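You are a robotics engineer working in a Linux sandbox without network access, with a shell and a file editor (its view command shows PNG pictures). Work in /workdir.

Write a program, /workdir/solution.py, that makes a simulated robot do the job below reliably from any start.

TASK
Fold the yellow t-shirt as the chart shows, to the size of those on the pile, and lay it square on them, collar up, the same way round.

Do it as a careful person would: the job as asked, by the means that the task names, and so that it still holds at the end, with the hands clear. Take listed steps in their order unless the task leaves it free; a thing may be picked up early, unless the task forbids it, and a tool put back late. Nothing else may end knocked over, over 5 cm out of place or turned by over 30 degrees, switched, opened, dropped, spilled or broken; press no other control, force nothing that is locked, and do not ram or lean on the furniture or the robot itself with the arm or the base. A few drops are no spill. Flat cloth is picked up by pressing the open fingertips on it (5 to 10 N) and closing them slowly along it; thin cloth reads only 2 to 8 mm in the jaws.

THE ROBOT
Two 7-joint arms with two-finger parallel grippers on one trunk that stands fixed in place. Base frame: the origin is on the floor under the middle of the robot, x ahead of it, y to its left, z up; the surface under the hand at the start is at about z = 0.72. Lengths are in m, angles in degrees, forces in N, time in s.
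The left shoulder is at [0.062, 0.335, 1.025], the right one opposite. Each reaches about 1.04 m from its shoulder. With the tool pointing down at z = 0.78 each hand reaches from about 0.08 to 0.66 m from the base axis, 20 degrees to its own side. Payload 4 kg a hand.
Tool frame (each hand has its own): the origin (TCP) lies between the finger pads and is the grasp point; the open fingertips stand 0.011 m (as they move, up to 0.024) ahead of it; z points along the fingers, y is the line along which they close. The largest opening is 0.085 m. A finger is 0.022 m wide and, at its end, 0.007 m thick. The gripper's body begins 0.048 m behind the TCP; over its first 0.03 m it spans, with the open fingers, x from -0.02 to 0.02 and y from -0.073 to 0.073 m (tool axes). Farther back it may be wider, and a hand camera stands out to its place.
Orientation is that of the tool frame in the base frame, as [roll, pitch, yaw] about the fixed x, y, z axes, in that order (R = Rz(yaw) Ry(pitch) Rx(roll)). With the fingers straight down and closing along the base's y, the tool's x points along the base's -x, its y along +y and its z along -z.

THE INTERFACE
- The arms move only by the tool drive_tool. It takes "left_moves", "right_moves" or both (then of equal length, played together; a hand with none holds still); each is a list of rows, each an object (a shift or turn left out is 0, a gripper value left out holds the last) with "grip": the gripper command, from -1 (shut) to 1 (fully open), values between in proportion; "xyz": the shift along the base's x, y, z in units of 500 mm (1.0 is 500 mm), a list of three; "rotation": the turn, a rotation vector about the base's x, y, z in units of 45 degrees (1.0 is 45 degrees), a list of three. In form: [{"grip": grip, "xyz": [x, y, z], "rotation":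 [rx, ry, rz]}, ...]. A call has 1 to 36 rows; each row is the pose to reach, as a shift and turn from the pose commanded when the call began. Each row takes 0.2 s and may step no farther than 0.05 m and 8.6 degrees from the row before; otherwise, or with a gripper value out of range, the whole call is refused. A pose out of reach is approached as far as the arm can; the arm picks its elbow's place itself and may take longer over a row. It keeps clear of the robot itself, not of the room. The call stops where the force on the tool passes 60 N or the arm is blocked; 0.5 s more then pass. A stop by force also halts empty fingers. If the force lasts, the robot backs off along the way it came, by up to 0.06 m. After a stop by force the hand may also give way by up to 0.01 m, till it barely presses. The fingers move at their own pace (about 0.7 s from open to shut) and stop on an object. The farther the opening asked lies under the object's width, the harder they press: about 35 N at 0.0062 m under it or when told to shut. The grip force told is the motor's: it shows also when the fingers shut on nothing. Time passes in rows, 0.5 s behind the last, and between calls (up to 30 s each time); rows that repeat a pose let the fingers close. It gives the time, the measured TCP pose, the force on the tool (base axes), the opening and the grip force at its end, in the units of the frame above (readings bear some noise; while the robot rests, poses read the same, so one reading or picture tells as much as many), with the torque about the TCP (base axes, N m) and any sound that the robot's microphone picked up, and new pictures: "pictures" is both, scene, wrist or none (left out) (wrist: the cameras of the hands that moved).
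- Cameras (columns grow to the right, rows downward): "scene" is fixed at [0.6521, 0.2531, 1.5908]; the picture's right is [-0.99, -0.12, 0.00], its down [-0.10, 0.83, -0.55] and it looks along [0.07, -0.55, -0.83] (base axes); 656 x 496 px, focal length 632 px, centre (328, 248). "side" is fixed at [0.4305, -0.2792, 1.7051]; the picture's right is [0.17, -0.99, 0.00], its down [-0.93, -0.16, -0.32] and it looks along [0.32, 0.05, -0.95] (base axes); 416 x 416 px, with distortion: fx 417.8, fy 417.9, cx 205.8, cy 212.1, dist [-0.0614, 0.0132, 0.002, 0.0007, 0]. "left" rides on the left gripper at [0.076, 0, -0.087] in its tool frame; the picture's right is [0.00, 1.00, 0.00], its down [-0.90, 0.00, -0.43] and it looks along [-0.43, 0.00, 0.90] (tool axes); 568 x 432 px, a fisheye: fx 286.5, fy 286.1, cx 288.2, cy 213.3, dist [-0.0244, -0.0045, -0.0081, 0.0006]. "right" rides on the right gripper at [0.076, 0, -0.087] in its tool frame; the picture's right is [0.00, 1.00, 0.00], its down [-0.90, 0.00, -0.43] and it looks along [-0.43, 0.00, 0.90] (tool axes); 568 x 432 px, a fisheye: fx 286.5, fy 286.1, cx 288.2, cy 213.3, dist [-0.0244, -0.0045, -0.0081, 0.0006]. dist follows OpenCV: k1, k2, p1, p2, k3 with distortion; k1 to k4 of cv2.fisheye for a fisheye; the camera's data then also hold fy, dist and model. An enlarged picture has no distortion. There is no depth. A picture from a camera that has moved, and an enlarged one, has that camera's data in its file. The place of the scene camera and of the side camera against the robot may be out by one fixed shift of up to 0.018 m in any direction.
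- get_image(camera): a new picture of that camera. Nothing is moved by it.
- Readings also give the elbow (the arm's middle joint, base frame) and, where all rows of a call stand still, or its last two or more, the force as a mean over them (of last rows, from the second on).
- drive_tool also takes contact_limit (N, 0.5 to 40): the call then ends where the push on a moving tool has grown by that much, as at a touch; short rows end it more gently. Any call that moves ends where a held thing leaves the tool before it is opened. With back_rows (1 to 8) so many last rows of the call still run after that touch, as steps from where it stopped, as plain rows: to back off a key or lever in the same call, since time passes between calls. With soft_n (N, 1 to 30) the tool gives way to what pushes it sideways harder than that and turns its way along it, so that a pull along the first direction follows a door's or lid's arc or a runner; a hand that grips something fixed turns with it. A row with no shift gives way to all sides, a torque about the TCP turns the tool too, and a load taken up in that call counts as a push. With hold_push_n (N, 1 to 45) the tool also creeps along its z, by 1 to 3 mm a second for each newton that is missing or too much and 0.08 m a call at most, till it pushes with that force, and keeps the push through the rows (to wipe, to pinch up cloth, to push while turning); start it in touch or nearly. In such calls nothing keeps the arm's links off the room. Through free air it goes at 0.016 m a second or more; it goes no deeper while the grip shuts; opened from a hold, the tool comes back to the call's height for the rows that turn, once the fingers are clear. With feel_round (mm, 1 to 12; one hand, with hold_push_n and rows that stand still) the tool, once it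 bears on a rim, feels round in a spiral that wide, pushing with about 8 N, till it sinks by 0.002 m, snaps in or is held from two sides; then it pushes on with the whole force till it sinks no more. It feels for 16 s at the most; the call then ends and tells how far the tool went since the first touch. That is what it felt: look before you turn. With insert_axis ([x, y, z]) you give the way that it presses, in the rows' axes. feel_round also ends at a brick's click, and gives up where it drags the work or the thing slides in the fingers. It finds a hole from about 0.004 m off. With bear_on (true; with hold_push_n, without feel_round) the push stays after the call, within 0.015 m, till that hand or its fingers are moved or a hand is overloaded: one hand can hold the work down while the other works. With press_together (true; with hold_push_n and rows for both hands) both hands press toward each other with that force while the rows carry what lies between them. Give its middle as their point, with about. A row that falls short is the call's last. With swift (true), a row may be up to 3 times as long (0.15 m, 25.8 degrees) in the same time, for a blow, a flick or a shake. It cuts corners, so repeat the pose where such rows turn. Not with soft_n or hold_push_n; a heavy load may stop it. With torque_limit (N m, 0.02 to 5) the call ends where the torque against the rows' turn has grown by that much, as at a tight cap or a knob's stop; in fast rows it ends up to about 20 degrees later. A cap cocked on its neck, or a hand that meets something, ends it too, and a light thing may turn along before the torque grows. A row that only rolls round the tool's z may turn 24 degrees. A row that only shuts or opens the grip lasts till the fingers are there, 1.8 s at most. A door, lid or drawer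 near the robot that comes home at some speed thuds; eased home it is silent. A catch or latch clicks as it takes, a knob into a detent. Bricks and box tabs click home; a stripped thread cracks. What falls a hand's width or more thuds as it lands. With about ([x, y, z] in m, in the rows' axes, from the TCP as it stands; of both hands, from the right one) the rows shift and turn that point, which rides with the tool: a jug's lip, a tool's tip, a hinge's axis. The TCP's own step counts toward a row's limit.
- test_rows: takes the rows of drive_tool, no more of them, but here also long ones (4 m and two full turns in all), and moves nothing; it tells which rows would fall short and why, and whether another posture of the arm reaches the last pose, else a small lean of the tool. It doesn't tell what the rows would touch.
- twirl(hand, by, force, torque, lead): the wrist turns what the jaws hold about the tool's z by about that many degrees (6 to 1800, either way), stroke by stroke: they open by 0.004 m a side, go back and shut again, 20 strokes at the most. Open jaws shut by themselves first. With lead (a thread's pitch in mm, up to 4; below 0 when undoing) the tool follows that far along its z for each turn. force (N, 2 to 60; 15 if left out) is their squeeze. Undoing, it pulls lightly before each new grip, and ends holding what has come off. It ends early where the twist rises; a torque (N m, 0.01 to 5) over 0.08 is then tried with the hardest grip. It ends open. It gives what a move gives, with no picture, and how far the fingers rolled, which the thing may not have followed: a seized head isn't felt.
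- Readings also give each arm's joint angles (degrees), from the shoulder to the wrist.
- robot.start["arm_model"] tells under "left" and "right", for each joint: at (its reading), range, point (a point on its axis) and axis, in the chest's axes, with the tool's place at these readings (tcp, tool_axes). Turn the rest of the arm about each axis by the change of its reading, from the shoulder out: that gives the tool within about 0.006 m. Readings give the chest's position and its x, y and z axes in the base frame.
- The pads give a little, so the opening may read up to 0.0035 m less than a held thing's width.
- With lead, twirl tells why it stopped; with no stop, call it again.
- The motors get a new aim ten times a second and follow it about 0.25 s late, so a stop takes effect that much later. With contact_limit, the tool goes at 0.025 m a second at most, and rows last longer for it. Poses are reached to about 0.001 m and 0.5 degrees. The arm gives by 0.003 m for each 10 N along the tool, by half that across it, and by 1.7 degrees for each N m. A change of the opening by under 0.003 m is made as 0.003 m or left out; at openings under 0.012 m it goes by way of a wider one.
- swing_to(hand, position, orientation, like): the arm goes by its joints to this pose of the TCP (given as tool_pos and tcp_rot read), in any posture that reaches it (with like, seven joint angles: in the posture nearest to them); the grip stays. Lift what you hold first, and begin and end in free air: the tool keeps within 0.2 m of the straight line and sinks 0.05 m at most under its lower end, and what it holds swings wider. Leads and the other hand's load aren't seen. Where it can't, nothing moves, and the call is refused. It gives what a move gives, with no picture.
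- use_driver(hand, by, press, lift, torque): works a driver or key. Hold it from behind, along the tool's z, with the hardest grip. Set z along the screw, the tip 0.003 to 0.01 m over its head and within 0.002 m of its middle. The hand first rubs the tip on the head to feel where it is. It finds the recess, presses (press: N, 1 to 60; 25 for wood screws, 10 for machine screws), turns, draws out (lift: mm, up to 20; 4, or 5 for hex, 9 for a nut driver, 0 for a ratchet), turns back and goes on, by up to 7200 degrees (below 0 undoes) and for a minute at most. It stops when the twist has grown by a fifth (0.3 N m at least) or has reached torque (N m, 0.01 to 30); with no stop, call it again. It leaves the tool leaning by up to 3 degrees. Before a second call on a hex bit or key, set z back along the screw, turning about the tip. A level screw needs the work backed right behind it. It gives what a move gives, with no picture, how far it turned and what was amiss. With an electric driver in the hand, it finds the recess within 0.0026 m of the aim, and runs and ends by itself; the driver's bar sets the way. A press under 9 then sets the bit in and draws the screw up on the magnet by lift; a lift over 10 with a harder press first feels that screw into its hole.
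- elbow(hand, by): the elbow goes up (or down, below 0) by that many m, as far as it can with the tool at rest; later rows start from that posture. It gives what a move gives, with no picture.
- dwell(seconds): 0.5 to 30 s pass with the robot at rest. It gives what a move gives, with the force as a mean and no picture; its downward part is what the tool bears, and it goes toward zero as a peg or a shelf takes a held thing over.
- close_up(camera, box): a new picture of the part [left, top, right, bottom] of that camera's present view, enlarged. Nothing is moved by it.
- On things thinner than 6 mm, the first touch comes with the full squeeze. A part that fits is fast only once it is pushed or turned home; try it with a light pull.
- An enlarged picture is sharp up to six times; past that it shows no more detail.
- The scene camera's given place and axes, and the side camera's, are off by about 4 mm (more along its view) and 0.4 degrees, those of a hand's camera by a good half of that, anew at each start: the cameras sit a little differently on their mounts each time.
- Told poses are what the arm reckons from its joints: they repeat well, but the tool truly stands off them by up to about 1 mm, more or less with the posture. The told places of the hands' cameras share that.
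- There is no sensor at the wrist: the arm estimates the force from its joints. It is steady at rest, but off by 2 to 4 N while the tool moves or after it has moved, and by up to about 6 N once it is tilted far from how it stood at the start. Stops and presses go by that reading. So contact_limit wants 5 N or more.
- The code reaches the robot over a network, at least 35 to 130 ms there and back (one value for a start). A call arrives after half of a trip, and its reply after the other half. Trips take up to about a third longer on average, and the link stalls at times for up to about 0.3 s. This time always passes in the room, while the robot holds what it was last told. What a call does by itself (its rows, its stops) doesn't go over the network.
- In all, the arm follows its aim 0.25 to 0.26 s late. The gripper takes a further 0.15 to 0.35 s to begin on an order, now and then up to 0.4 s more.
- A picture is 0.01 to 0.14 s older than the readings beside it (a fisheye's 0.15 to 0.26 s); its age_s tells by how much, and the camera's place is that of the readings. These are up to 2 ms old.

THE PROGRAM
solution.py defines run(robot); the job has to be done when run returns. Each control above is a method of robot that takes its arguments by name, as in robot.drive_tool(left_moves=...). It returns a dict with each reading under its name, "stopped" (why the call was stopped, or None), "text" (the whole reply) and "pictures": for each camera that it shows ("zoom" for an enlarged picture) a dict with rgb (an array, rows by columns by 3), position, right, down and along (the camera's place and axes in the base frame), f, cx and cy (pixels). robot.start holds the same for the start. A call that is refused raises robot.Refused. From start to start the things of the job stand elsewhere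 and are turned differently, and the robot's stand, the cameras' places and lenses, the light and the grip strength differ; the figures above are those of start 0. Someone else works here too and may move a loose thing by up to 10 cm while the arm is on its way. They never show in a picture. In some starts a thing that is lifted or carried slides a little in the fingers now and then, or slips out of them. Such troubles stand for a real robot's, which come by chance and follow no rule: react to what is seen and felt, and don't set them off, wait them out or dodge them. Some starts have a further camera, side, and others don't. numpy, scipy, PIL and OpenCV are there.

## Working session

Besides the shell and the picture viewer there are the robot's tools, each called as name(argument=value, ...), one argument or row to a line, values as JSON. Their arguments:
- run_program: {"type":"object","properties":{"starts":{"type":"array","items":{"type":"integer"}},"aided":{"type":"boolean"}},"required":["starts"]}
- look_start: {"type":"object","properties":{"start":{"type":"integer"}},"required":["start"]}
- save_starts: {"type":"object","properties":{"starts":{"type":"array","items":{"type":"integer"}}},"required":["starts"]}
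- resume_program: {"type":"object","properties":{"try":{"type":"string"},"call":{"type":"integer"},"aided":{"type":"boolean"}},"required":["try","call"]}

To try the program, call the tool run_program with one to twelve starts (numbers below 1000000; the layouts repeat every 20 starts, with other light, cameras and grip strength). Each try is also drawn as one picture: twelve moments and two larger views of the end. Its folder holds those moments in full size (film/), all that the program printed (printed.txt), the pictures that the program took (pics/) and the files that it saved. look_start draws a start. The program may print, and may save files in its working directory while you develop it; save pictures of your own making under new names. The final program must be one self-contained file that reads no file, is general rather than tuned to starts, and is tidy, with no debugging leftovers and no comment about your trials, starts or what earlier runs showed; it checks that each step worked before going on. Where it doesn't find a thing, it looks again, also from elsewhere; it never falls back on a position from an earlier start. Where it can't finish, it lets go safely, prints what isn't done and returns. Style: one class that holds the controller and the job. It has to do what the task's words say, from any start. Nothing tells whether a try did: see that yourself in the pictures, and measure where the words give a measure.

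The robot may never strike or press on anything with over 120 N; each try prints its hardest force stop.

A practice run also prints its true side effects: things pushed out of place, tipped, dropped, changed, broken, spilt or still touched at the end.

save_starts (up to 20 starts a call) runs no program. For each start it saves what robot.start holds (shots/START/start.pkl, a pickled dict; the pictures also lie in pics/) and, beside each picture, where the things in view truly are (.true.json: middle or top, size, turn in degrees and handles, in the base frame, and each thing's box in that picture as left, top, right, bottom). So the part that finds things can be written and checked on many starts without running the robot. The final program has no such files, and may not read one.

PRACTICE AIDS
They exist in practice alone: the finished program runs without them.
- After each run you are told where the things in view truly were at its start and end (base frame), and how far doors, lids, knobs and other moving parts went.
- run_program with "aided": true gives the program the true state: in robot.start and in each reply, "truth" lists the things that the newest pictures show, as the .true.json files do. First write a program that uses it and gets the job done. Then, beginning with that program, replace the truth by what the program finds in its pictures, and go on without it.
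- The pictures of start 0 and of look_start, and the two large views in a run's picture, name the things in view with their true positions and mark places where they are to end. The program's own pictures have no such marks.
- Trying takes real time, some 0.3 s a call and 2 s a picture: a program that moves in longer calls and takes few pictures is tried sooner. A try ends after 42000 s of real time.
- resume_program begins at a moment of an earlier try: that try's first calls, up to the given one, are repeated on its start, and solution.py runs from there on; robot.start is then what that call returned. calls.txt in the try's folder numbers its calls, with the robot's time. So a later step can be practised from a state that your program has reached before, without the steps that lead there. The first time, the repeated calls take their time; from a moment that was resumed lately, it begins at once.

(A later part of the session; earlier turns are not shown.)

```bash
cd /workdir; cat src/30_survey.py src/40_spread.py
```

```text
    # ---- finding the table, the pile and the shirt ----

    def survey(self):
        """Look over the table till its edge, the pile and the shirt are found, and choose the lane for the work."""
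        pictures = []
        for turned in (0, 20, -12):
            def lookout(hand, reach, pitch):
                heading = self.ahead[hand] + turned
                return self.camera_pose(above(SHOULDER[hand][:2] + reach * along(heading), 0.50), heading, pitch)

            for hand in HANDS[::-1 if turned < 0 else 1]:
                self.swing(hand, lookout(hand, 0.50, 0))
            pictures += [self.picture(hand) for hand in HANDS]
            self.move({hand: [lookout(hand, 0.58, 20)] for hand in HANDS})
            pictures += [self.picture(hand) for hand in HANDS]
            if self.map_table(pictures):
                return
        raise Setback("the table, the pile and the shirt are not all in sight")

    def map_table(self, pictures):
        centre, half, res = (0.6, 0.0), 0.95, 0.004
        pile, fit = max((find_pile(picture, centre, half, res) for picture in pictures), key=lambda found: found[1])
        views = [top_view(picture, centre, half, res) for picture in pictures]
        view = views[0]
        table = largest(morph(np.any([v.table for v in views], 0), cv2.MORPH_OPEN, 5))
        cloth = np.any([v.cloth | v.ink for v in views], 0)
        edge = front_edge(view, table, morph(np.any([v.seen & ~v.table for v in views], 0) & ~table & ~cloth, cv2.MORPH_OPEN, 4))
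        if fit < 0.5 or edge is None:
            return False
        inward = local(edge, cells_of(view, np.ones_like(table)))[:, 0].reshape(table.shape)
        labels, _ = ndimage.label(cloth & (inward > -0.05) & (inward < 0.62))
        on_table = np.isin(labels, labels[morph(table, cv2.MORPH_DILATE, 3) & (labels > 0)])
        shirt = sight_of(view, on_table & ~np.any([pile_mask(view, picture, pile) for picture in pictures], 0))
        if shirt.area < 0.008:
            return False
        blocked = morph((inward > 0.03) & ~table & ~on_table, cv2.MORPH_OPEN, 5)
        blocked |= hull_mask(view, rectangle(pile, PILE_SIZE[0] + 0.01, PILE_SIZE[1] + 0.01))
        self.pile, self.edge, self.shirt_at = pile, edge, shirt.points.mean(0)
        self.lane, self.margins = plan_lane(view, blocked, edge, pile, self.shirt_at)
        return True

    def look_from(self, hand, xy, height, heading, pitch):
        other = OTHER[hand]
        self.go({hand: [self.clear_of_table(hand), self.camera_pose(above(xy, height), heading, pitch)],
                 other: [self.clear_of_table(other), self.parked(other, xy)]})
        for arm in HANDS:
            self.straighten(arm)
        return self.picture(hand)

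    def shirt_in(self, picture, middle, thick):
        view = top_view(picture, middle, 0.45, 0.002, thick)
        return sight_of(view, (view.cloth | view.ink) & ~pile_mask(view, picture, self.pile))

    def see_shirt(self, middle=None, thick=0.004, height=0.54):
        """The shirt from above, looked for round this place, else in the lane, and then all over the table."""
        middle = place(self.lane, 0.21) if middle is None else middle
        for _ in range(2):
            xy = middle - 0.26 * height * along(self.lane[2])
            sight = self.shirt_in(self.look_from(self.nearest_hand(middle), xy, height, self.lane[2], -3), middle, thick)
            if sight.area > 0.012:
                return sight
            self.survey()
            middle = self.shirt_at
        raise Setback("the shirt is not in sight")

    def see_pile(self):
        hand = self.nearest_hand(self.pile)
        heading = bearing(hand, self.pile)
        return self.look_from(hand, self.pile[:2] - 0.06 * along(heading), 0.46, heading, 0)

    def find_pile_again(self):
        pile, fit = find_pile(self.see_pile(), self.pile[:2], 0.3, 0.002)
        if fit < 0.5:
            self.survey()
        else:
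            self.pile = pile

    # ---- taking hold of cloth and letting go ----

    def holds(self, hand):
        return self.aim[hand].width == 0 and self.reply[hand + "_grip_width"] > 0.0012

    def check_holds(self, hands=HANDS):
        if not all(self.holds(hand) for hand in hands):
            raise Setback("the cloth has slipped out of the fingers")

    def straddle(self, hand, spot, outward, facing, tilt, thick=0.0, draw=0.004, width=0.04, turns=48, floor=0.0, other=None):
        """The poses, open and shut, of a pinch with one finger on the cloth at this spot and the other outward of it."""
        tilts = np.arange(-36, 67, 2)
        options = []
        for turned in range(-turns, turns + 1, 8):
            out = along(facing + turned + math.copysign(90, wrap(outward - facing)))
            slants = np.outer(tilts, along(facing + turned)) - out * math.degrees(math.asin(thick / width))
            costs = strain(hand, above(spot + out * width / 2, floor + 0.008), slants, other) + np.abs(tilts - tilt) / 3 + abs(turned) / 2
            options += [(cost, facing + turned, slant, out) for cost, slant in zip(costs, slants) if np.isfinite(cost)]
        for _, facing, slant, out in sorted(options, key=lambda option: option[0]):
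            pose = resting(Pose(None, facing, slant, width), spot + out * width / 2, floor - PRESS)
            if floor >= PILE_HEIGHT or self.clear_of_pile(pose):
                return pose, resting(pose, spot + out * draw, floor - PRESS, width=0.0)
        raise OutOfReach(f"the {hand} hand has no room to pinch the cloth")

    def straddles(self, wishes, **options):
        """Pinches for the hands' wishes (spot, outward, facing, tilt); the nearer hand makes way for the farther one."""
        grips = {}
        for hand in far_first({hand: wish[0] for hand, wish in wishes.items()}):
            grips[hand] = self.straddle(hand, *wishes[hand], other=grips.get(OTHER[hand], [None])[0], **options)
        return grips

    def approach(self, poses):
        """Bring these hands to just above these poses, and the other one out of the way."""
        paths = {hand: [self.clear_of_table(hand), shifted(pose, UP * 0.10), shifted(pose, UP * 0.055), shifted(pose, UP * 0.03)]
                 for hand, pose in poses.items()}
        for hand in set(HANDS) - set(poses):
            paths[hand] = [self.clear_of_table(hand), self.parked(hand, poses[OTHER[hand]].tip[:2])]
        self.go(paths)

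    def check_pinch(self, hands, thickness=0.0):
        if not all(self.holds(hand) and self.reply[hand + "_grip_width"] > thickness for hand in hands):
            self.let_go()
            raise Miss("the fingers have missed the cloth")

    def pinch(self, grips, strokes=5, thickness=0.0):
        """Set the open fingertips on the cloth and close them along it."""
        self.approach({hand: grip[0] for hand, grip in grips.items()})
        rows = {}
        for hand, (opened, shut) in grips.items():
            self.aim[hand] = self.measured(hand, opened.width)
            sway = np.append(along(opened.facing), 0) * 0.0015
            rows[hand] = [shifted(opened, UP * 0.01), shifted(opened, UP * 0.003), opened]
            rows[hand] += [shifted(blend(opened, shut, min(1, k / strokes)), sway * (k % 2)) for k in range(1, strokes + 3)]
        self.go(rows)
        self.check_pinch(grips, thickness)

    @staticmethod
    def letting_go(hand, pose, onward, rows, other=None):
        """The poses for a way of letting go, with the hand moving on in this direction."""
        way = rows[-2][0]
        most = max(66, np.linalg.norm(pose.slant) + 3)
        slant = reach(hand, pose.tip[:2] + onward * way, height_of(pose), pose.facing, pose.slant, most, other=other).slant
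        return [resting(pose, pose.tip[:2] + onward * on, height_of(pose) + rise, width=width, step=0.045,
                        slant=pose.slant + (slant - pose.slant) * min(1, on / way)) for on, rise, width in rows]

    def let_go(self):
        """Lower whatever the hands hold up into the lane, and open them."""
        for hand in HANDS:
            self.aim[hand] = self.measured(hand, self.aim[hand].width)
        shut = [hand for hand in HANDS if self.aim[hand].width == 0]
        if any(self.holds(hand) and height_of(self.aim[hand]) > 0.08 for hand in shut):
            for pair in (self.pair(0.3, 0.3, 0.11, 35), self.pair(0.06, 0.05, 0.11, 25)):
                self.move({hand: [pair[hand]] for hand in shut})
        self.move({hand: [shifted(self.aim[hand], UP * rise, width=0.04) for rise in (0.004, 0.008, 0.012, 0.016, 0.05)]
                   for hand in HANDS})

    def slide(self, frame, goal, thick):
        """Press the open fingertips on the cloth in the middle of this frame, and slide and turn it on the table to the goal."""
        hand = self.nearest_hand(frame, goal)
        turn = 1.04 * wrap(goal[2] - frame[2])
        facing = bearing(hand, frame) - turn / 4
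        leans = [np.linalg.norm(reach(hand, spot[:2], 0.02, facing, np.zeros(2)).slant) for spot in (frame, goal)]
        start = Pose(above(frame, thick), facing, along(facing) * leans[0], WIDE)
        self.approach({hand: start})
        self.move({hand: [resting(start, frame, 0.004)]}, contact_limit=5)
        pressed = Pose(np.append(goal[:2], self.aim[hand].tip[2]), facing, along(bearing(hand, goal)) * leans[1], WIDE, 0.012)
        self.move({hand: [pressed._replace(facing=facing + turn * share) for share in (0.2, 1)]}, hold_push_n=8)
        self.move({hand: [shifted(self.aim[hand], UP * 0.05, step=0.025)]})

    # ---- spreading the shirt ----

    def pair(self, s, height, half, tilt, toe_in=20, step=0.045):
        """Poses of both hands side by side in the lane."""
        heading = self.lane[2]
        return {hand: reach(hand, place(self.lane, s, side * half), height, heading - side * toe_in, tilt * along(heading - side * 20), 100, step)
                for hand, side in SIDE.items()}

    def corner_grips(self, corners, style, deeper):
        """Pinches for the corners (tip, heading) that the hands are to take."""
        across = corners["left"][0] - corners["right"][0]
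        heading = self.lane[2] + np.clip(wrap(angle_of(across) - 90 - self.lane[2]), -20, 20)
        wishes = {}
        for hand, (tip, sticking_out) in corners.items():
            facing = heading - SIDE[hand] * style.toe_in
            flank = math.copysign(90, wrap(sticking_out - facing))
            askew = wrap(sticking_out - facing - flank)
            facing += askew - np.clip(askew, -55, 55)
            spot = tip - (style.inset + deeper) * along(sticking_out) - style.draw * along(facing + flank)
            wishes[hand] = spot, facing + flank, facing, 25 if np.linalg.norm(across) < 0.2 else 10
        return self.straddles(wishes, draw=style.draw)

    def farthest(self, half, limit):
        """How far along the lane, up to this limit, both hands can hold the shirt up."""
        def reachable(s):
            self.pair(s, HANG_HEIGHT - 0.08, half, 45)
            self.pair(s, HANG_HEIGHT, half, 45)
            return s

        return first_possible(reachable, np.arange(limit, 0.1, -0.01))

    def hold_up(self, style):
        """Lift the shirt clear of the table and draw it taut between the hands; gives half their distance."""
        left, right = (self.aim[hand].tip[:2] for hand in HANDS)
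        picked = local(self.lane, (left + right) / 2)[0]
        half = np.clip(np.linalg.norm(left - right) / 2 - 0.008, 0.07, style.widest - 0.005)
        s, tilt = (self.farthest(0.15, SHIRT_LENGTH) - style.swing, 60) if style.swing else (0.25, 45)
        self.go_pairs({hand: shifted(self.aim[hand], UP * 0.06, step=0.03) for hand in HANDS},
                      self.pair((picked + s) / 2, 0.25, half, 30, (style.toe_in + 20) / 2), self.pair(s, HANG_HEIGHT, half, tilt, style.toe_in),
                      self.pair(s, HANG_HEIGHT + 0.002, half, tilt, style.toe_in))
        self.check_holds()
        slack = self.move({hand: [pose] for hand, pose in self.pair(s, HANG_HEIGHT, style.widest, tilt, style.toe_in).items()}, contact_limit=5)
        self.check_holds()
        return np.linalg.norm(self.aim["left"].tip - self.aim["right"].tip) / 2 - (0 if slack else 0.008)

    def lay_down(self, half, style):
        """Draw the hanging shirt along the lane onto the table, and let go of it."""
        onward, drop = (1, 0.05) if style.away else (-1, 0.015)

        def pair(s, height, tilt, step=0.045):
            return self.pair(s, height, half, tilt, style.toe_in, step)

        def descent(far):
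            start, end = (style.near, far)[::onward]
            if style.swing:
                out = pair(start, HANG_HEIGHT, 60, 0.0495)
                way = [{hand: shifted(pose, -style.swing * np.append(along(self.lane[2]), 0), step=0.01) for hand, pose in out.items()},
                       out, pair(start, HANG_HEIGHT - 0.08, 60)]
            else:
                way = [pair(start + onward * on, HANG_HEIGHT - down, 25 if style.away else 45) for on, down in ((0, 0), (0.015, 0.05))]
            way += [pair((start + end) / 2, 0.21 if style.swing else 0.23, 35), pair(end - 0.04 * onward, drop + 0.03, 30), pair(end, drop, 30, 0.02)]
            return {hand: [pair[hand] for pair in way] + self.letting_go(hand, way[-1][hand], -along(self.lane[2] - SIDE[hand] * style.splay), STROKE)
                    for hand in HANDS}

        limit = 0.40 if style.away else self.farthest(0.15, SHIRT_LENGTH) if style.swing else SHIRT_LENGTH + 0.05
        paths = first_possible(descent, np.arange(limit, 0.2, -0.01))
        self.go({hand: [self.over_pile(pose) for pose in path] for hand, path in paths.items()})

    def handiest_spot(self, shirt, misses):
        """A spot on the cloth near one of its ends, where a hand comes at it most easily."""
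        inner = cells_of(shirt.view, morph(shirt.mask, cv2.MORPH_ERODE, (0.015 + 0.004 * misses) / shirt.view.res))
        inner = inner[(local(self.edge, inner)[:, 0] > 0.03) & (self.from_pile(inner) > 0.05)]
        if not len(inner):
            return shirt.points.mean(0)
        stretch = np.maximum(np.minimum(*(distance(hand, inner) for hand in HANDS)) - 0.85, 0)
        return inner[np.argmax(np.linalg.norm(inner - shirt.points.mean(0), axis=1) - 3 * stretch)]

    def lay_across(self, spot, height):
        """Pinch the shirt with one hand at this spot, which lies no higher than this; hang it up, and lay it across the lane."""
        hand = self.nearest_hand(spot)

        def pose(xy, height, step=0.045):
            return reach(hand, xy, height, bearing(hand, xy), 10 * along(bearing(hand, xy)), 90, step)

        def way(half):
            far, middle, near = (place(self.lane, 0.16, SIDE[hand] * t) for t in (-half, 0, half))
            poses = [pose(spot, 0.3), pose((2 * spot + far) / 3, 0.56), pose(far, 0.54), pose(far, 0.46), pose(middle, 0.24), pose(near, 0.04)]
            return poses + self.letting_go(hand, poses[-1], unit(near - far), DROP)

        path = first_possible(way, (0.16, 0.12, 0.08, 0.04))
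        start = pose(spot, height)._replace(width=0.05)
        self.approach({hand: start})
        self.move({hand: [resting(start, spot, 0.0)]}, contact_limit=6)
        self.go({hand: [self.aim[hand]._replace(width=width) for width in (0.04, 0.03, 0.02, 0.01, 0, 0, 0)]})
        self.check_pinch([hand])
        self.go({hand: [self.over_pile(pose) for pose in path], OTHER[hand]: [self.parked(OTHER[hand], self.lane[:2])]})

    def side_by_side(self, a, b):
        """The ways to share two corners between the hands."""
        apart = local(self.lane, a[0])[1] - local(self.lane, b[0])[1]
        ways = [dict(zip(HANDS, order)) for order in ((a, b), (b, a))[::1 if apart > 0 else -1]]
        return ways if abs(apart) < 0.1 else ways[:1]

    def known_holds(self, shirt, points, last):
        """Where the shirt's outline can be made out: the holds that lead to its hanging by the hem, front toward the robot."""
        frame, fit = match_shirt(shirt)
        hem = {side: corner_toward(points, frame[2] + side * 135) for side in (1, -1)}
        top = {side: corner_toward(points, frame[2] + side * 60) for side in (1, -1)}
        has_hem = {side: np.linalg.norm(hem[side][0] - place(frame, 0, side * SHIRT_HALF)) < 0.04 for side in hem}
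        has_top = {side: (local(frame, top[side][0]) * (1, side) > (0.2, 0.1)).all() for side in top}
        if fit < (0.45 if all(has_hem.values()) else 0.52):
            return
        print_may_hide = local(frame, shirt.points)[:, 0].max() < 0.4
        face_up = shirt.ink is not None or (print_may_hide and abs(wrap(frame[2] - self.lane[2])) > 90)
        turn = abs(wrap(frame[2] + 180 * face_up - self.lane[2]))
        by_hem, by_top = ({hand: ends[-side if face_up else side] for hand, side in SIDE.items()} for ends in (hem, top))
        if turn < 110:
            holds = [(BY_HEM, by_hem)] * (all(has_hem.values()) and not face_up) + [(BY_TOP, by_top)] * all(has_top.values())
            yield from holds[::-1 if last is BY_HEM else 1]
        for side in (1, -1):
            if has_hem[side] and has_top[side]:
                yield from ((BY_CORNERS, corners) for corners in self.side_by_side(hem[side], top[side]))

    def holds_for(self, shirt, last, lay):
        """The ways (style, corner for each hand) to take the shirt next, the most promising first."""
        on_table = local(self.edge, shirt.points)[:, 0] > -0.03
        points = shirt.points[on_table & (np.minimum(*(distance(hand, shirt.points) for hand in HANDS)) < 0.97)]
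        if len(points) < 500:
            return
        heading = self.lane[2]
        if last is BY_HEAP:
            ahead = points @ along(heading)
            yield BY_TOP, {"left": corner_toward(points[ahead < ahead.min() + 0.2], heading + 85), "right": corner_toward(points, heading - 130)}
        if last is BY_TOP:
            near = {hand: corner_toward(points, heading + side * 145) for hand, side in SIDE.items()}
            if abs(np.linalg.norm(near["left"][0] - near["right"][0]) - 2 * SHIRT_HALF) < 0.05:
                yield BY_HEM, near
        yield from self.known_holds(shirt, points, last)
        if last is not None:
            far = {hand: corner_toward(points, heading + side * 60) for hand, side in SIDE.items()}
            if lay % 4 and np.linalg.norm(far["left"][0] - far["right"][0]) > 0.2:
                yield BY_CORNERS, far
            lowest = corner_toward(points, heading)
            opposite = corner_at(points, points[np.argmax(np.linalg.norm(points - lowest[0], axis=1))])
            yield from ((BY_CORNERS, corners) for corners in self.side_by_side(lowest, opposite))
        ends = [corner_at(points, tip) for tip in widest_pair(points)]
        yield from ((BY_HEAP, corners) for corners in self.side_by_side(*ends))

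    def choose_hold(self, shirt, last, lay, misses):
        """The best hold that the hands can take; after misses a deeper one, and then the next best."""
        possible = []
        for style, corners in self.holds_for(shirt, last, lay):
            try:
                possible.append((style, first_possible(lambda deeper: self.corner_grips(corners, style, deeper),
                                                       0.01 * (misses % 2) + np.array([0, 0.012, 0.024]))))
            except OutOfReach:
                continue
            if len(possible) > misses // 2:
                break
        return possible[misses // 2 % len(possible)] if possible else (None, None)

    def lies_ready(self, shirt, leeway):
        """The shirt's frame if it lies flat and face down in the lane, else None."""
        frame, error = fit_shirt(shirt, self.lane[2])
        outline = local(frame, shirt.points)
        whole = all(outermost(outline, 0.07, side) > 0.135 and (side * outline[:, 1]).max() > 0.168 for side in (1, -1))
        in_lane = abs(wrap(frame[2] - self.lane[2])) < 18 and np.linalg.norm(frame[:2] - self.lane[:2]) < 0.08
        hem = np.median([end_of(outline, t, -1) for t in np.linspace(-0.11, 0.11, 7)])
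        return frame if shirt.ink is None and error < 0.008 + leeway and whole and in_lane and hem < 0.032 else None

    def spread(self, shirt):
        """Hang the shirt by two corners and lay it out, by better ones each time, till it lies flat and face down."""
        last, misses = None, 0
        for lay in range(MOST_LAYS):
            frame = self.lies_ready(shirt, 0.0003 * lay) if last is not None else None
            if frame is not None:
                return frame, shirt
            style, grips = self.choose_hold(shirt, last, lay, misses)
            try:
                if grips:
                    self.pinch(grips, 4 if style.draw > 0.01 else 5)
                    self.lay_down(self.hold_up(style), style)
                elif lay == 0 and shirt.area < 0.05:
                    self.slide((*shirt.points.mean(0), 0), (*place(self.lane, 0.14, 0.015), 0), 0.05)
                else:
                    self.lay_across(self.handiest_spot(shirt, misses), 0.05)
                last, misses = style, 0
            except Miss:
                misses += 1
            except Setback:
                self.let_go()
                last, misses = None, 0
            shirt = self.see_shirt(shirt.points.mean(0) if misses and last is None else None)
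        raise Setback("the shirt would not lie flat")
```

```bash
cd /workdir; cat src/50_fold.py src/60_job.py
```

```text
    # ---- folding ----

    def arch(self, starts, goals, lies):
        """The hands' ways in an arch to these goals and heights, and their ways for letting go there."""
        ways = {hand: goals[hand] - starts[hand].tip[:2] for hand in goals}
        count = 2 * max(4, *(math.ceil(np.linalg.norm(way) / 0.052) for way in ways.values()))
        last = reach_together({hand: (goals[hand], lies[hand], start.facing, start.slant) for hand, start in starts.items()})
        pairs = [reach_together({hand: (start.tip[:2] + ways[hand] * (1 - math.cos(math.pi * f)) / 2,
                                        max(height_of(start), 0) * (1 - f) + lies[hand] * f + 0.4 * np.linalg.norm(ways[hand]) * math.sin(math.pi * f),
                                        start.facing, start.slant + (last[hand].slant - start.slant) * f)
                                 for hand, start in starts.items()}, 80) for f in np.linspace(0, 1, count + 1)[1:]]
        releases = {}
        for hand in far_first(goals):
            releases[hand] = self.letting_go(hand, pairs[-1][hand], unit(ways[hand]), DROP, releases.get(OTHER[hand], [None])[-1])
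        return {hand: [self.over_pile(pair[hand]) for pair in pairs] for hand in goals}, releases

    def carry_over(self, paths, releases):
        self.go(paths)
        self.check_holds(paths)
        self.go(releases)

    @staticmethod
    def loose_ends(outline, side):
        """The hem's corner and the sleeve's end, as (s, |t|), where they lie outside this side's crease."""
        outside = outline[side * outline[:, 1] > CREASE + 0.024]
        ends = []
        if (outside[:, 0] < 0.12).any():
            s = outside[:, 0].min() + 0.018
            ends.append((s, outermost(outline, s + 0.01, side)))
        sleeve = outside[outside[:, 0] > 0.23]
        if len(sleeve):
            cuff = sleeve[side * sleeve[:, 1] > (side * sleeve[:, 1]).max() - 0.02, 0]
            s = max(cuff.max() - 0.016, cuff.mean())
            ends.append((s, outermost(outline, s, side)))
        return ends

    def plan_side(self, frame, side, lie, ends, bite):
        """The pinches and ways, with the least slant of the hands, that lay these loose ends over onto the back."""
        plans = []
        for hands in (HANDS, HANDS[::-1]):
            wishes, goals, lies = {}, {}, {}
            for hand, (s, t) in zip(hands, ends):
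                at_hem = s < 0.2
                wishes[hand] = place(frame, s, side * (t - bite)), frame[2] + side * 90, frame[2], 20 if at_hem else 10
                crease = SIDE_CREASES[side][not at_hem]
                goals[hand] = place(frame, s, side * (2 * crease - t + min(bite, t - crease - 0.01)))
                lies[hand] = 0.008 if at_hem else lie
            try:
                grips = self.straddles(wishes, turns=32)
                ways = self.arch({hand: grip[1] for hand, grip in grips.items()}, goals, lies)
            except OutOfReach:
                continue
            if len(ends) == 1 or np.linalg.norm(grips[hands[0]][0].slant) < 57:
                plans.append((sum(np.linalg.norm(way[i].slant) ** 2 for way in ways[0].values() for i in (0, -1)), grips, ways))
        if not plans:
            raise OutOfReach("the hands do not reach a side of the shirt")
        return min(plans, key=lambda plan: plan[0])[1:]

    def fold_side(self, frame, shirt, side, lie):
        """Take one side by its sleeve and its hem, and lay it over onto the back."""
        misses = 0
        for _ in range(6):
            ends = self.loose_ends(local(frame, shirt.points), side)
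            if not ends:
                return shirt
            shares = [ends[-1:]] if misses else [ends, ends[-1:]]
            choices = [(share, bite + 0.005 * misses) for share in shares for bite in (0.022, 0.03)]
            grips, ways = first_possible(lambda choice: self.plan_side(frame, side, lie, *choice), choices)
            try:
                self.pinch(grips)
                self.carry_over(*ways)
            except Miss:
                misses += 1
            except Setback:
                self.let_go()
            shirt = self.see_shirt(thick=0.007)
        raise Setback("a side would not stay folded")

    def fold_sides(self, frame, shirt):
        """Fold both sides in; gives the strip's box."""
        shirt = self.fold_side(frame, shirt, -1, 0.012)
        shirt = self.fold_side(fit_shirt(shirt, frame[2], (1,))[0], shirt, 1, 0.016)
        strip = fit_box(shirt.points, frame[2])
        self.check_strip(strip, shirt)
        return strip

    @staticmethod
    def check_strip(strip, shirt):
        if abs(strip.width - 0.184) > 0.022 or strip.length < 0.34 or shirt.ink is not None:
            raise Setback("the sides are not folded to the pile's width")

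    def end_grips(self, frame, outline, s, far, thick, insets=(0.019, 0.028)):
        """Pinches at this station across the folded shirt's near end, with the hands leaning apart and the far one's camera on top."""
        width = min(WIDE, s - min(end_of(outline, t, -1) for t in np.linspace(-0.08, 0.08, 9)) + 0.018)

        def grips(inset):
            spots = {hand: place(frame, s, side * (outermost(outline, s + 0.01, side) - inset)) for hand, side in SIDE.items()}
            return self.straddles({hand: (spots[hand], frame[2] + 180, frame[2] - SIDE[far] * 90, 26 if hand == far else -14) for hand in HANDS},
                                  thick=thick, width=width, turns=24)

        return first_possible(grips, insets)

    def collar_end(self, frame, top):
        """Where the middle of the strip's collar end lies, seen from a hand that holds the hem up over it."""
        expected = place(frame, top)
        hand = far_first({hand: self.aim[hand].tip for hand in HANDS})[0]
        outline = local(frame, self.shirt_in(self.picture(hand), expected, 0.008).points)
        ahead = outline[np.abs(outline[:, 1]) < 0.06, 0].max(initial=-1)
        chest = outline[np.abs(outline[:, 0] - ahead + 0.08) < 0.04, 1]
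        if abs(ahead - top) > 0.04 or abs(np.ptp(chest) - 2 * CREASE) > 0.035:
            return expected
        return place(frame, ahead, np.mean(np.percentile(chest, [3, 97])))

    def fold_hem(self, strip, bite, pull=0.17):
        """Draw the strip a little toward the robot by its hem, and lay the hem up to the collar."""
        frame, outline = strip.frame, strip.points
        top = outline[np.abs(outline[:, 1]) < 0.06, 0].max() - pull
        s = max(end_of(outline, t, -1) for t in (-0.065, 0.065)) + bite
        far = far_first({hand: place(frame, s, side * CREASE) for hand, side in SIDE.items()})[0]
        grips = self.end_grips(frame, outline, s, far, 0.004)

        def drawn(share):
            back = share * pull * along(frame[2])
            poses = reach_together({hand: (shut.tip[:2] - back, 0.02, shut.facing, shut.slant) for hand, (_, shut) in grips.items()}, step=0.025)
            return {hand: self.over_pile(pose) for hand, pose in poses.items()}

        def ways(collar):
            left, right = (starts[hand].tip[:2] for hand in HANDS)
            length = collar - (left + right) / 2
            goals = {hand: place((*collar, angle_of(length)), np.linalg.norm(length) - 2 * HEM_CREASE, side * np.linalg.norm(left - right) / 2)
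                     for hand, side in SIDE.items()}
            return self.arch(starts, goals, dict.fromkeys(HANDS, 0.03))

        starts = drawn(1)
        rise = {hand: [drawn(0.3)[hand], drawn(0.6)[hand], starts[hand], *path[:len(path) // 2]] for hand, path in ways(place(frame, top))[0].items()}
        self.pinch(grips, 6)
        self.go(rise)
        seen = self.collar_end(frame, top)
        paths, releases = first_possible(ways, [seen, (seen + place(frame, top)) / 2, place(frame, top)])
        self.carry_over({hand: path[len(path) // 2:] for hand, path in paths.items()}, releases)

    @staticmethod
    def check_packet(packet):
        sticking_out = overhang(packet) - (0, 0, 0.018, 0)
        if abs(packet.length - 0.217) > 0.02 or abs(packet.width - 0.186) > 0.021 or sticking_out.max() > 0.015:
            raise Setback("the shirt is not folded square and to the pile's size")

    def fold(self, frame, shirt):
        """Fold the shirt that lies spread in this frame; gives the packet's box."""
        strip = self.fold_sides(frame, shirt)
        for bite in (0.03, 0.036, 0.042):
            try:
                self.fold_hem(strip, bite)
            except Miss:
                strip = fit_box(self.see_shirt(thick=0.007).points, strip.frame[2])
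                continue
            packet = fit_box(self.see_shirt(thick=0.012).points, strip.frame[2])
            self.check_packet(packet)
            return packet
        raise Setback("the hem could not be picked up")

    # ---- turning it over onto the pile ----

    def turning_place(self):
        """The frame for the packet, collar toward the robot, at which both hands best reach its near corners."""
        middles = place(self.lane, *(grid.ravel() for grid in np.meshgrid(np.arange(0.08, 0.25, 0.01), np.arange(-0.12, 0.13, 0.01))))
        cramped = np.maximum(0.18 - self.from_pile(middles), 0) + np.maximum(0.165 - local(self.edge, middles)[:, 0], 0)
        best = (np.inf,)
        for heading in range(-30, 31, 5):
            corners = [middles + place((0, 0, heading), -0.14, side * 0.09) for side in (1, -1)]
            wrists = [distance(hand, middles + place((0, 0, heading), -0.07, side * 0.24)) for hand, side in SIDE.items()]
            grippers = [self.from_pile(middles + place((0, 0, heading), -0.09, side * 0.16)) for side in (1, -1)]
            tight = np.maximum(0.06 - np.min(grippers, 0), 0) + np.maximum(0.02 - np.min([local(self.edge, c)[:, 0] for c in corners], 0), 0)
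            cost = np.max(wrists, 0) + 0.03 * (heading / 30) ** 2 + 10 * (cramped + tight)
            if cost.min() < best[0]:
                best = (cost.min(), np.append(middles[np.argmin(cost)], heading + 180))
        return best[1]

    def turn_round(self, packet):
        """Bring the packet's collar round toward the robot."""
        goal = self.turning_place()
        for _ in range(3):
            self.slide(packet.frame, goal, 0.028)
            packet = self.see_packet(goal)
            if abs(wrap(packet.frame[2] - goal[2])) < 16 and np.linalg.norm(packet.frame[:2] - goal[:2]) < 0.03:
                break
        return packet

    def see_packet(self, frame):
        packet = fit_box(self.see_shirt(frame[:2], 0.012, 0.45).points, frame[2])
        self.check_packet(packet)
        return packet

    def plan_transfer(self, packet, deeper):
        """The pinches at the packet's open end, and the ways that hang it up, draw it face up onto the pile, and let go."""
        ahead = np.append(packet.frame[:2], wrap(packet.frame[2] + 180))
        outline = -packet.points
        fold = np.mean([end_of(outline, t, 1) for t in (-0.055, 0.055)])
        far = max(HANDS, key=lambda hand: max(distance(hand, place(frame, s, SIDE[hand] * 0.07)) for frame, s in ((ahead, -0.05), (self.pile, 0.05))))
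        grips = self.end_grips(ahead, outline, fold - HANG + deeper, far, 0.008, (CLAMP_INSET, 0.026, 0.019))
        held = {hand: local(ahead, grips[hand][1].tip[:2]) for hand in HANDS}
        hang = {hand: fold - held[hand][0] for hand in HANDS}
        middle = np.mean([side * outermost(outline, s, side) for side in (1, -1) for s in (-0.06, 0, 0.06)])
        start, end = -PILE_SIZE[0] / 2 - 0.02, -PILE_SIZE[0] / 2 - 0.005

        def pose(hand, frame, s, height, tilt, other, step):
            inward = np.clip(-SIDE[hand] * local((0, 0, ahead[2]), grips[hand][1].slant)[1], 14, 26)
            return reach(hand, place(frame, s, held[hand][1] + SIDE[hand] * TAUTEN - middle * (frame is not ahead)), height, grips[hand][1].facing + frame[2] - ahead[2],
                         place((0, 0, frame[2]), tilt, -SIDE[hand] * inward), 100, step, other)

        def both(frame, s, height, tilt=0, step=0.03):
            poses = {}
            for hand in far_first({hand: place(frame, s(hand), held[hand][1]) for hand in HANDS}):
                poses[hand] = pose(hand, frame, s(hand), height(hand), tilt, poses.get(OTHER[hand]), step)
            return poses

        def top(hand):
            return PILE_HEIGHT + hang[hand] + 0.035

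        lift = [both(ahead, lambda hand: held[hand][0] + on * hang[hand], lambda hand: up * top(hand), step=step)
                for on, up, step in ((0.08, 0.2, 0.02), (0.45, 0.62, 0.03), (0.75, 1, 0.03))]
        lift += [both(frame, lambda hand: s, top) for frame, s in (((ahead + self.pile) / 2, -0.04), (self.pile, start))]
        descent = [both(self.pile, lambda hand: start, lambda hand: PILE_HEIGHT + hang[hand] + 0.005)]
        for f in np.linspace(0, 1, 11)[1:]:
            poses = dict(descent[-1])
            for hand in far_first({hand: poses[hand].tip for hand in HANDS}):
                s = start + (end + hang[hand] - start) * (f + 0.17 * math.sin(math.pi * f))
                try:
                    next_pose = pose(hand, self.pile, s, PILE_HEIGHT + 0.016 + (hang[hand] - 0.011) * (1 - f), -10 * f, poses[OTHER[hand]], 0.03)
                except OutOfReach:
                    continue
                if self.clear_of_pile(next_pose, 0.011) and gripper_points(next_pose)[:, 2].min() > TABLE_Z + 0.015:
                    poses[hand] = next_pose
            descent.append(poses)
        releases = {hand: first_possible(lambda share: self.letting_go(hand, descent[-1][hand], share * along(self.pile[2] + SIDE[hand] * 6), LONG_STROKE), (1, 0.7, 0.4, 0))
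                    for hand in HANDS}
        return grips, lift, descent, releases

    def turn_over(self, packet):
        """Take the packet, which lies face down with its collar toward the robot, onto the pile."""
        for deeper in (0, 0.008, 0.016):
            grips, lift, descent, releases = self.plan_transfer(packet, deeper)
            try:
                self.pinch(grips, 7, 0.0044)
            except Miss:
                packet = self.see_packet(packet.frame)
                continue
            self.go_pairs(*lift)
            self.carry_over({hand: [pair[hand] for pair in descent] for hand in HANDS}, releases)
            return
        raise Setback("the folded shirt could not be picked up")

    def smooth(self, t, heights):
        """Draw the open fingertips lightly along the shirt on the pile, from its chest out over its collar."""
        hand = self.nearest_hand(self.pile)
        slants = np.outer(np.arange(14, 61, 2), along(self.pile[2]))
        costs = strain(hand, above(place(self.pile, 0.125, t), PILE_HEIGHT + heights[1]), slants) + np.linalg.norm(slants, axis=1)
        pose = Pose(None, self.pile[2], slants[np.argmin(costs)], WIDE, 0.022)
        start, middle, end = (resting(pose, place(self.pile, s, t), PILE_HEIGHT + height) for s, height in zip((-0.005, 0.06, 0.125), (*heights, heights[1])))
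        self.approach({hand: start})
        self.go({hand: [start, middle, end, shifted(end, UP * 0.045, step=0.045)]})

    def see_stack(self):
        """The pile with the shirt on it, and the heights of its surface."""
        hand = self.nearest_hand(self.pile)
        heading = bearing(hand, self.pile)
        pictures = [self.look_from(hand, place((*self.pile[:2], heading), -0.06, t), 0.40, heading, 0) for t in (0.09, -0.09)]
        pictures.append(self.see_pile())
        view = top_view(pictures[-1], self.pile[:2], 0.2, 0.002, PILE_HEIGHT + 0.01)
        return sight_of(view, view.cloth | view.ink), relief(pictures, view)

    def lies_square(self, stack, heights):
        standing_out = overhang(Box(self.pile, *PILE_SIZE, local(self.pile, stack.points)))
        return stack.ink is not None and standing_out.max() < 0.018

    def take_off(self, stack, heights):
        """Take the shirt off the pile again, by the part nearest to a shoulder."""
        hand = self.nearest_hand(self.pile)
        spots = cells_of(stack.view, morph(stack.mask & (heights > PILE_HEIGHT + 0.008), cv2.MORPH_ERODE, 0.022 / stack.view.res))
        if len(spots):
            self.lay_across(spots[np.argmax(local(self.pile, spots) @ (1, SIDE[hand]))], heights[stack.mask].max())

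    def stack(self, packet):
        packet = self.turn_round(packet)
        self.find_pile_again()
        self.turn_over(packet)
        return self.see_stack()

    # ---- the job ----

    def work(self):
        trouble = None
        for tries_left in reversed(range(MOST_FOLDINGS)):
            try:
                self.survey()
                packet = self.fold(*self.spread(self.see_shirt(self.shirt_at, 0.01, 0.45)))
                stack = self.stack(packet)
                if self.lies_square(*stack):
                    return
                trouble = "it does not lie square on the pile"
                if tries_left:
                    self.take_off(*stack)
            except Setback as setback:
                trouble = setback
                self.let_go()
        print(f"Not done: the shirt is not folded neatly onto the pile, because {trouble}.")


def run(robot):
    ShirtFolder(robot).work()
```

```bash
cd /workdir; cat dev/devlog.py dev/e12.py dev/mk.sh dev/stacks.py dev/ed.py dev/dry.py; ls dev
```

```text
# ---------------- dev ----------------
import builtins,time,os,re,pickle,inspect,traceback
LOG=open('log.txt','w'); T0=time.time(); CAP=[80*60]; NOTES=[]
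class TimeUp(Exception): pass
def log(*a): builtins.print(*a,file=LOG,flush=True)
def start_no(): return int(re.search(r'start(\d+)',os.getcwd()).group(1))
def r3(a): return '('+','.join(('%.3f'%x).replace('0.','.',1) if abs(x)<1 else '%.3f'%x for x in np.ravel(a))+')'
def r0(a): return '('+','.join('%.0f'%x for x in np.ravel(a))+')'
def wrapm(name):
    def deco(f):
        old=getattr(ShirtFolder,name); static=isinstance(inspect.getattr_static(ShirtFolder,name),staticmethod)
        setattr(ShirtFolder,name,staticmethod(lambda *a,**k:f(old,*a,**k)) if static else (lambda *a,**k:f(old,*a,**k))); return f
    return deco
def hem_of(o): return np.median([end_of(o,t,-1) for t in np.linspace(-0.11,0.11,7)])
def caller(skip=()):
    f=inspect.currentframe().f_back
    while f.f_code.co_name in('<lambda>','<genexpr>','<dictcomp>','move','go','drive','go_pairs','_','carry_over',*skip): f=f.f_back
    return f.f_code.co_name
def dump(d): pickle.dump((d.lane,d.pile,NOTES),open('notes.pkl','wb'))
@wrapm('drive')
def _(old,self,rows,**o):
    if time.time()-T0>CAP[0]: raise TimeUp()
    t0=time.time(); ok=old(self,rows,**o); r=self.reply; who=caller()
    if who not in('look_from','approach','survey') or not ok: self.did=who if who in('lay_across','let_go') else getattr(self,'did','')
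    log(' %s %dr %.0fs t=%.0f'%(who,len(next(iter(rows.values()))),time.time()-t0,r['clock']),*['%s%s F%s w%.1f J%s'%(h[0].upper(),r3(self.measured(h,rows[h][-1].width).tip),r0(r[h+'_ft_force']),r[h+'_grip_width']*1000,r0(r[h+'_joint angles'])) for h in rows])
    if not ok and not(o and 'changed by as much' in (r['stopped'] or '')): log('  !!',[r3(p[-1].tip) for p in rows.values()],r['stopped'],'|',' '.join(l for l in r['text'].split('\n') if not l.startswith(('left_','right_','chest','clock','truth')))[:300])
    return ok
@wrapm('swing')
def _(old,self,hand,pose):
    t0=time.time(); ok=old(self,hand,pose); r=self.reply
    log(' swing %.0fs t=%.0f'%(time.time()-t0,r['clock']),hand,ok,r0(r[hand+'_joint angles']),'' if ok else r['text'][-300:]); return ok
def picture(self,hand):
    o=self.robot.get_image(camera=hand); self.truth=o.get('truth',[]); self.cam=hand; return {**o['pictures'][hand],'fingers_shut':self.aim[hand].width<0.01}
ShirtFolder.picture=picture
def note(d,tag,box=(149,0,429,280),frame=None):
    T=[t for t in getattr(d,'truth',[]) if 'lies_open' in t]; F=d.lane if frame is None else frame
    if T:
        T=T[0]; log('TRUTH',tag,'open',T['lies_open'],'top',T['top_z'],'own',[r3(local(d.lane,p[:2])) for p in T['own_corners']],'neck',r3(local(d.lane,T['neck'][:2])) if 'neck' in T else None)
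        if frame is not None: log('STACK',tag,'centre',r3(local(d.pile,T['centre'][:2])),'corners',[r3(local(d.pile,p[:2])) for p in T['corners']],'neck',r3(local(d.pile,T['neck'][:2])),{k:v for k,v in T.items() if k not in('name','centre','corners','own_corners','neck','box')},[(r3(local(d.pile,t['centre'][:2])),round(wrap(t['yaw']+90-d.pile[2]))) for t in d.truth if t['name'].startswith('folded')])
    else: log('TRUTH',tag,'open 0 top 0 own',['(0,0)']*4,'neck (0,0)')
    d.robot.close_up(camera=d.cam,box=list(box)); NOTES.append(dict(tag=tag,spots=[],frame=F if frame is None else np.append(place(frame,-0.2),frame[2]))); dump(d)
@wrapm('survey')
def _(old,d):
    old(d); log('PILE',r3(d.pile),'EDGE',r3(d.edge),'LANE',r3(d.lane),r3(d.margins),'SHIRT',r3(d.shirt_at)); d.did='heap'
@wrapm('see_shirt')
def _(old,d,*a,**k):
    s=old(d,*a,**k); who=caller(); note(d,d.did if who in('spread','work') else {'fold_side':'side','fold':'hem','see_packet':'yaw'}.get(who,who)); return s
@wrapm('collar_end')
def _(old,d,frame,top):
    c=old(d,frame,top); log('COLLAR',r3(local(frame,c)-(top,0))); return c
@wrapm('choose_hold')
def _(old,d,shirt,last,lay,misses):
    st,g=old(d,shirt,last,lay,misses); d.did='slide' if st is None else 'H' if st is BY_HEAP else 'F' if st is BY_HEM else 'T' if st is BY_TOP else 'N'; log('HOLD',d.did,'lay',lay,'misses',misses,'match %.2f area %.3f'%(match_shirt(shirt)[1],shirt.area)); return st,g
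@wrapm('hold_up')
def _(old,d,st):
    a=np.linalg.norm(d.aim['left'].tip-d.aim['right'].tip)/2; h=old(d,st); log('HALF %.3f -> %.3f'%(a,h)); return h
@wrapm('lies_ready')
def _(old,d,shirt,lee):
    f=old(d,shirt,lee); fr,e=fit_shirt(shirt,d.lane[2])
    if e<0.015: log('FIT',f is not None,r3(local(d.lane,fr[:2])),'%.0f'%(fr[2]-d.lane[2]),'err %.4f hem %.3f'%(e,hem_of(local(fr,shirt.points))))
    return f
@wrapm('pinch')
def _(old,self,grips,*a,**k):
    if NOTES: NOTES[-1]['spots']+=[g[1].tip[:2] for g in grips.values()]; dump(self)
    log('GRIPS',*['%s f%.0f s%s'%(h[0],g[0].facing,r0(g[0].slant)) for h,g in grips.items()]); return old(self,grips,*a,**k)
@wrapm('loose_ends')
def _(old,P,side):
    e=old(P,side); log('EDGES',side,[r0([1000*outermost(P,s,k) for s in np.arange(0.02,0.43,0.04)]) for k in(1,-1)],r3(e),'hem %.3f'%hem_of(P)); return e
@wrapm('check_strip')
def _(old,b,shirt):
    log('STRIP',r3(b.frame),r3(b[1:3]),'over',r0(1000*overhang(b)))
    try: old(b,shirt)
    except Setback:
        if STRICT[0] or b.width>0.23: raise
@wrapm('check_packet')
def _(old,p):
    log('PACKET',r3(p.frame),r3(p[1:3]),'over',r0(1000*overhang(p)))
    try: old(p)
    except Setback:
        if STRICT[0] or p.length>0.26 or p.width>0.23: raise
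@wrapm('plan_transfer')
def _(old,d,p,bite):
    o=old(d,p,bite); log('TRANSFER',*['%s %s h%.3f f%.0f s%s'%(h[0],r3(local(d.pile,q.tip[:2])),height_of(q)-PILE_HEIGHT,q.facing-d.pile[2],r0(local((0,0,d.pile[2]),q.slant))) for h,q in o[2][-1].items()]); return o
STRICT=[False]
@wrapm('see_stack')
def _(old,d):
    o=old(d); h=o[1][o[0].mask]
    log('OVER',r0(1000*overhang(Box(d.pile,*PILE_SIZE,local(d.pile,o[0].points)))),o[0].ink is not None,'H',r0(1000*np.percentile(h,[10,50,90,99,100]))); note(d,'end',(174,40,404,270),d.pile); return o
@wrapm('find_pile_again')
def _(old,d):
    old(d); log('PILE2',r3(d.pile))
_init=Setback.__init__
def _i(self,*a):
    _init(self,*a)
    if not isinstance(self,OutOfReach): log('SETBACK',*a)
Setback.__init__=_i
@wrapm('let_go')
def _(old,d):
    import sys; e=sys.exc_info()[1]
    if isinstance(e,OutOfReach): log('SETBACK reach',e,[f.name for f in traceback.extract_tb(e.__traceback__) if f.name[0] not in '<_'])
    old(d)
_run=run
def run(robot):
    try: setup(robot); _run(robot); log('END %.0f min'%((time.time()-T0)/60))
    except TimeUp: log('TIMEUP')
    except Exception: log(traceback.format_exc()); print('EXC')

def carry_over(d,paths,releases):
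    d.go(paths); d.check_holds(paths)
    if caller()!='fold_side':
        for c in (*paths,'scene'): d.robot.get_image(camera=c)
    d.go(releases)
ShirtFolder.carry_over=carry_over
@wrapm('straddles')
def _(old,d,w,**k):
    g=old(d,w,**k)
    if caller()=='plan_side' and len(w)==2: log('TWO',*['%s %.0f'%(h[0],np.linalg.norm(g[h][0].slant)) for h in w])
    return g
def nudge(d,by):
    hand=d.nearest_hand(d.pile); facing=d.pile[2]; xy=place(d.pile,-0.01)
    lean=np.linalg.norm(reach(hand,place(d.pile,0.02),0.05,facing,np.zeros(2)).slant)
    start=Pose(above(xy,PILE_HEIGHT+0.03),facing,along(facing)*lean,WIDE); d.approach({hand:start})
    d.move({hand:[resting(start,xy,PILE_HEIGHT+0.012)]},contact_limit=5)
    a=d.aim[hand]; d.move({hand:[shifted(a,np.append(place((0,0,facing),*by),0),step=0.008)]}); d.move({hand:[shifted(d.aim[hand],UP*0.04,step=0.025)]})
def lies_square(d,*a):
    d.robot.get_image(camera='scene')
    d.smooth(0,(0.024,0.018)); d.see_stack(); d.robot.get_image(camera='scene')
    for t in(0.024,-0.024): d.smooth(t,(0.024,0.015))
    d.see_stack(); d.robot.get_image(camera='scene')
    nudge(d,(0.0,0.015) if start_no()%2 else (0.015,0)); d.see_stack(); d.robot.get_image(camera='scene')
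    return True
ShirtFolder.lies_square=lies_square
def setup(robot):
    global CLAMP_INSET,TAUTEN
    CAP[0]=92*60; n=start_no()
    if n in(44,55): TAUTEN=0
    if n in(53,48): CLAMP_INSET=0.019
#!/bin/bash
cd /workdir; cat src/[0-8]*.py dev/devlog.py "$@" > solution.py
import sys; sys.path.insert(0,'/workdir/dev')
from lib import *
def stacks(pat='01[6-9]'):
    out=[]
    for D in sorted(glob.glob(f'/workdir/runs/{pat}_start*')):
        notes=pickle.load(open(D+'/notes.pkl','rb'))[2]; P=sorted(glob.glob(D+'/pics/*.png')); Z=[i for i,f in enumerate(P) if 'zoom' in f]
        logs=[l for l in open(D+'/log.txt') if l.startswith('STACK')]
        for k,e in enumerate([i for i,x in enumerate(notes) if x['tag']=='end']):
            fr=notes[e]['frame']; pile=np.append(place(fr,0.2),fr[2]); i=Z[e]; c=f'/tmp/stack_{D[-11:]}_{k}.pkl'.replace('//','/').replace('_/','_')
            if not os.path.exists(c):
                pics=[load(f) for f in P[i-3:i]]; view=top_view(pics[-1],pile[:2],0.2,0.002,PILE_HEIGHT+0.01)
                pickle.dump((tuple(view),relief(pics,view)),open(c,'wb'))
            v,h=pickle.load(open(c,'rb')); view=View(*v); l=logs[k]
            nums=lambda s:np.array([list(map(float,x.split(','))) for x in re.findall(r'\((-?[\d.]+,-?[\d.]+)\)',s)])
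            N=nums(l); out.append(dict(name=D.split('/')[-1].replace('_start','_')+':%d'%k,pile=pile,stack=sight_of(view,view.cloth|view.ink),heights=h,centre=N[0],corners=N[1:5],neck=N[5],top=float(re.search(r"top_z': ([\d.]+)",l).group(1)),zoom=P[i],pics=P[i-3:i]))
    return out
if __name__=='__main__':
    for s in stacks(): print(s['name'],s['top'],local(s['pile'],s['stack'].ink) if s['stack'].ink is not None else None,s['neck'])
def sub(f,a,b,n=1):
    f='/workdir/'+f; s=open(f).read(); assert s.count(a)>=1,(f,a); open(f,'w').write(s.replace(a,b) if n==0 else s.replace(a,b,n))
def between(f,a,b,new):
    f='/workdir/'+f; s=open(f).read(); i=s.index(a); j=s.index(b,i) if b else len(s); open(f,'w').write(s[:i]+new+s[j:])
H,V,M,U,S,F,J,D='src/00_head.py','src/10_vision.py','src/20_motion.py','src/30_survey.py','src/40_spread.py','src/50_fold.py','src/60_job.py','dev/devlog.py'
import sys,glob; sys.path.insert(0,'/workdir/dev')
from stub import *
import dataset as ds
def recorded(run):
    I=[i for i in pickle.load(open('/tmp/items.pkl','rb')) if run+'/' in i['file']]; out={}
    for it in I:
        sh=ds.sight(it)[2]; out[it['tag']]=(ds.local(it['lane'],sh.points),None if sh.ink is None else ds.local(it['lane'],sh.ink))
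    return out
REC=recorded(os.environ.get('REC','015_start51'))
def survey_pics(n):
    D=[d for r in('016','015','014','013','011','010','009','008') for k in (n%20,n%20+20,n%20+40) for d in glob.glob(f'/workdir/runs/{r}_start{k}')][0]
    P=sorted(f for f in glob.glob(D+'/pics/*.png') if '000_' not in f and 'zoom' not in f and 'scene' not in f)
    return P[:2] if '008_' in D else P[:4]
def synth(n,g):
    SF=g['ShirtFolder']; place=g['place']; k=[0]; P=[loadpic(f) for f in survey_pics(n)]; mt=SF.map_table; heap=[]
    so=g['sight_of']
    def map_table(self,pics):
        g['sight_of']=lambda v,c:(heap.append(so(v,c)),heap[-1])[1]; ok=mt(self,P); g['sight_of']=so; return ok
    SF.map_table=map_table
    def mk(pts,ink,middle):
        o=np.asarray(middle)-0.45; m=np.zeros((451,451),bool); ij=np.round((pts-o)/0.002).astype(int).clip(0,450); m[ij[:,0],ij[:,1]]=1; m=g['morph'](m,cv2.MORPH_CLOSE,3)
        return so(g['View'](o,0.002,m|True,~m,m,m&False),m)._replace(ink=ink)
    def box(l,w): return np.stack(np.meshgrid(np.arange(-l/2,l/2,0.001),np.arange(-w/2,w/2,0.001)),-1).reshape(-1,2)
    def shirt_in(self,p,middle,thick):
        k[0]+=1; L=self.lane
        def rec(tag,f=lambda P:P):
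            P,ink=REC[tag]; return mk(place(L,*f(P).T),None if ink is None else place(L,*ink),middle)
        if getattr(self,'did','')=='slide' and k[0]==2: k[0]=1; self.did=''; P=heap[-1].points; return mk(P-P.mean(0)+place(L,0.15,0.025),None,middle)
        if k[0]==1: return mk(heap[-1].points,None,middle)
        if k[0]<=4: return rec('HTF'[k[0]-2])
        fr=g['fit_shirt'](rec('F'),L[2])[0]; Q=g['local'](fr,rec('F').points)
        who=sys._getframe(1).f_code.co_name; who=g['caller'](('shirt_in','see_shirt'))
        if who=='fold_side':
            cuts.append(last[0]); keep=np.ones(len(Q),bool)
            for side,ends in cuts: keep&=~((side*Q[:,1]>0.092)&((len(ends)==2)|((Q[:,0]>0.14)==(ends[0][0]>0.2))))
            return mk(place(fr,*Q[keep].T),None,middle)
        if who=='collar_end': return mk(place(fr,*(Q[np.abs(Q[:,1])<0.092]-(0.17,0)).T),None,middle)
        if who=='fold': return mk(place(fr,*(box(0.217,0.184)+(0.155,0)).T),None,middle)
        return mk(place(self.turning_place(),*box(0.217,0.184).T),None,middle)
    cuts=[]; last=[None]; ps=SF.plan_side
    def plan_side(self,frame,side,lie,ends,bite): o=ps(self,frame,side,lie,ends,bite); last[0]=(side,ends); return o
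    SF.plan_side=plan_side
    SF.shirt_in=shirt_in
    SF.find_pile_again=lambda self:self.see_pile(); SF.see_stack=lambda self:(self.see_pile(),())[1]; SF.lies_square=SF.lies_square if os.environ.get('SQ') else lambda *a:True
    g['MOST_FOLDINGS']=1
if __name__=='__main__':
  for n in map(int,sys.argv[1:]):
    os.makedirs(f'/tmp/x_start{n}',exist_ok=True); os.chdir(f'/tmp/x_start{n}'); g={}
    exec(compile(open('/workdir/solution.py').read(),'solution.py','exec'),g); synth(n,g); r=Stub(n,survey_pics(n)[:1]); g['run'](r)
    print(n,'t %.0f emin %.2f gap %.3f at %.0f'%(r.o['clock'],r.emin,r.gap,r.gap_at),r.notes[:2],len(r.notes),[l.strip()[:150] for l in open('log.txt') if 'SETB' in l or 'Error' in l][:3],[l.split('LANE')[1][:52] for l in open('log.txt') if 'LANE' in l][:1],flush=True)
base.py
cam.py
dataset.py
devlog.py
dry.py
e1.py
e10.py
e11.py
e12.py
e2.py
e3.py
e4.py
e5.py
e6.py
e7.py
e8.py
e9.py
ed.py
edgekin.py
ends.py
ends2.py
ends3.py
hemhand.py
hemloop.py
inhand.py
kin.py
lib.py
maps.py
mk.sh
mont.py
multi.py
policy.py
seq.py
seq2.py
shift.py
short.py
stacks.py
stage.py
stereo.py
stub.py
t_survey.py
```

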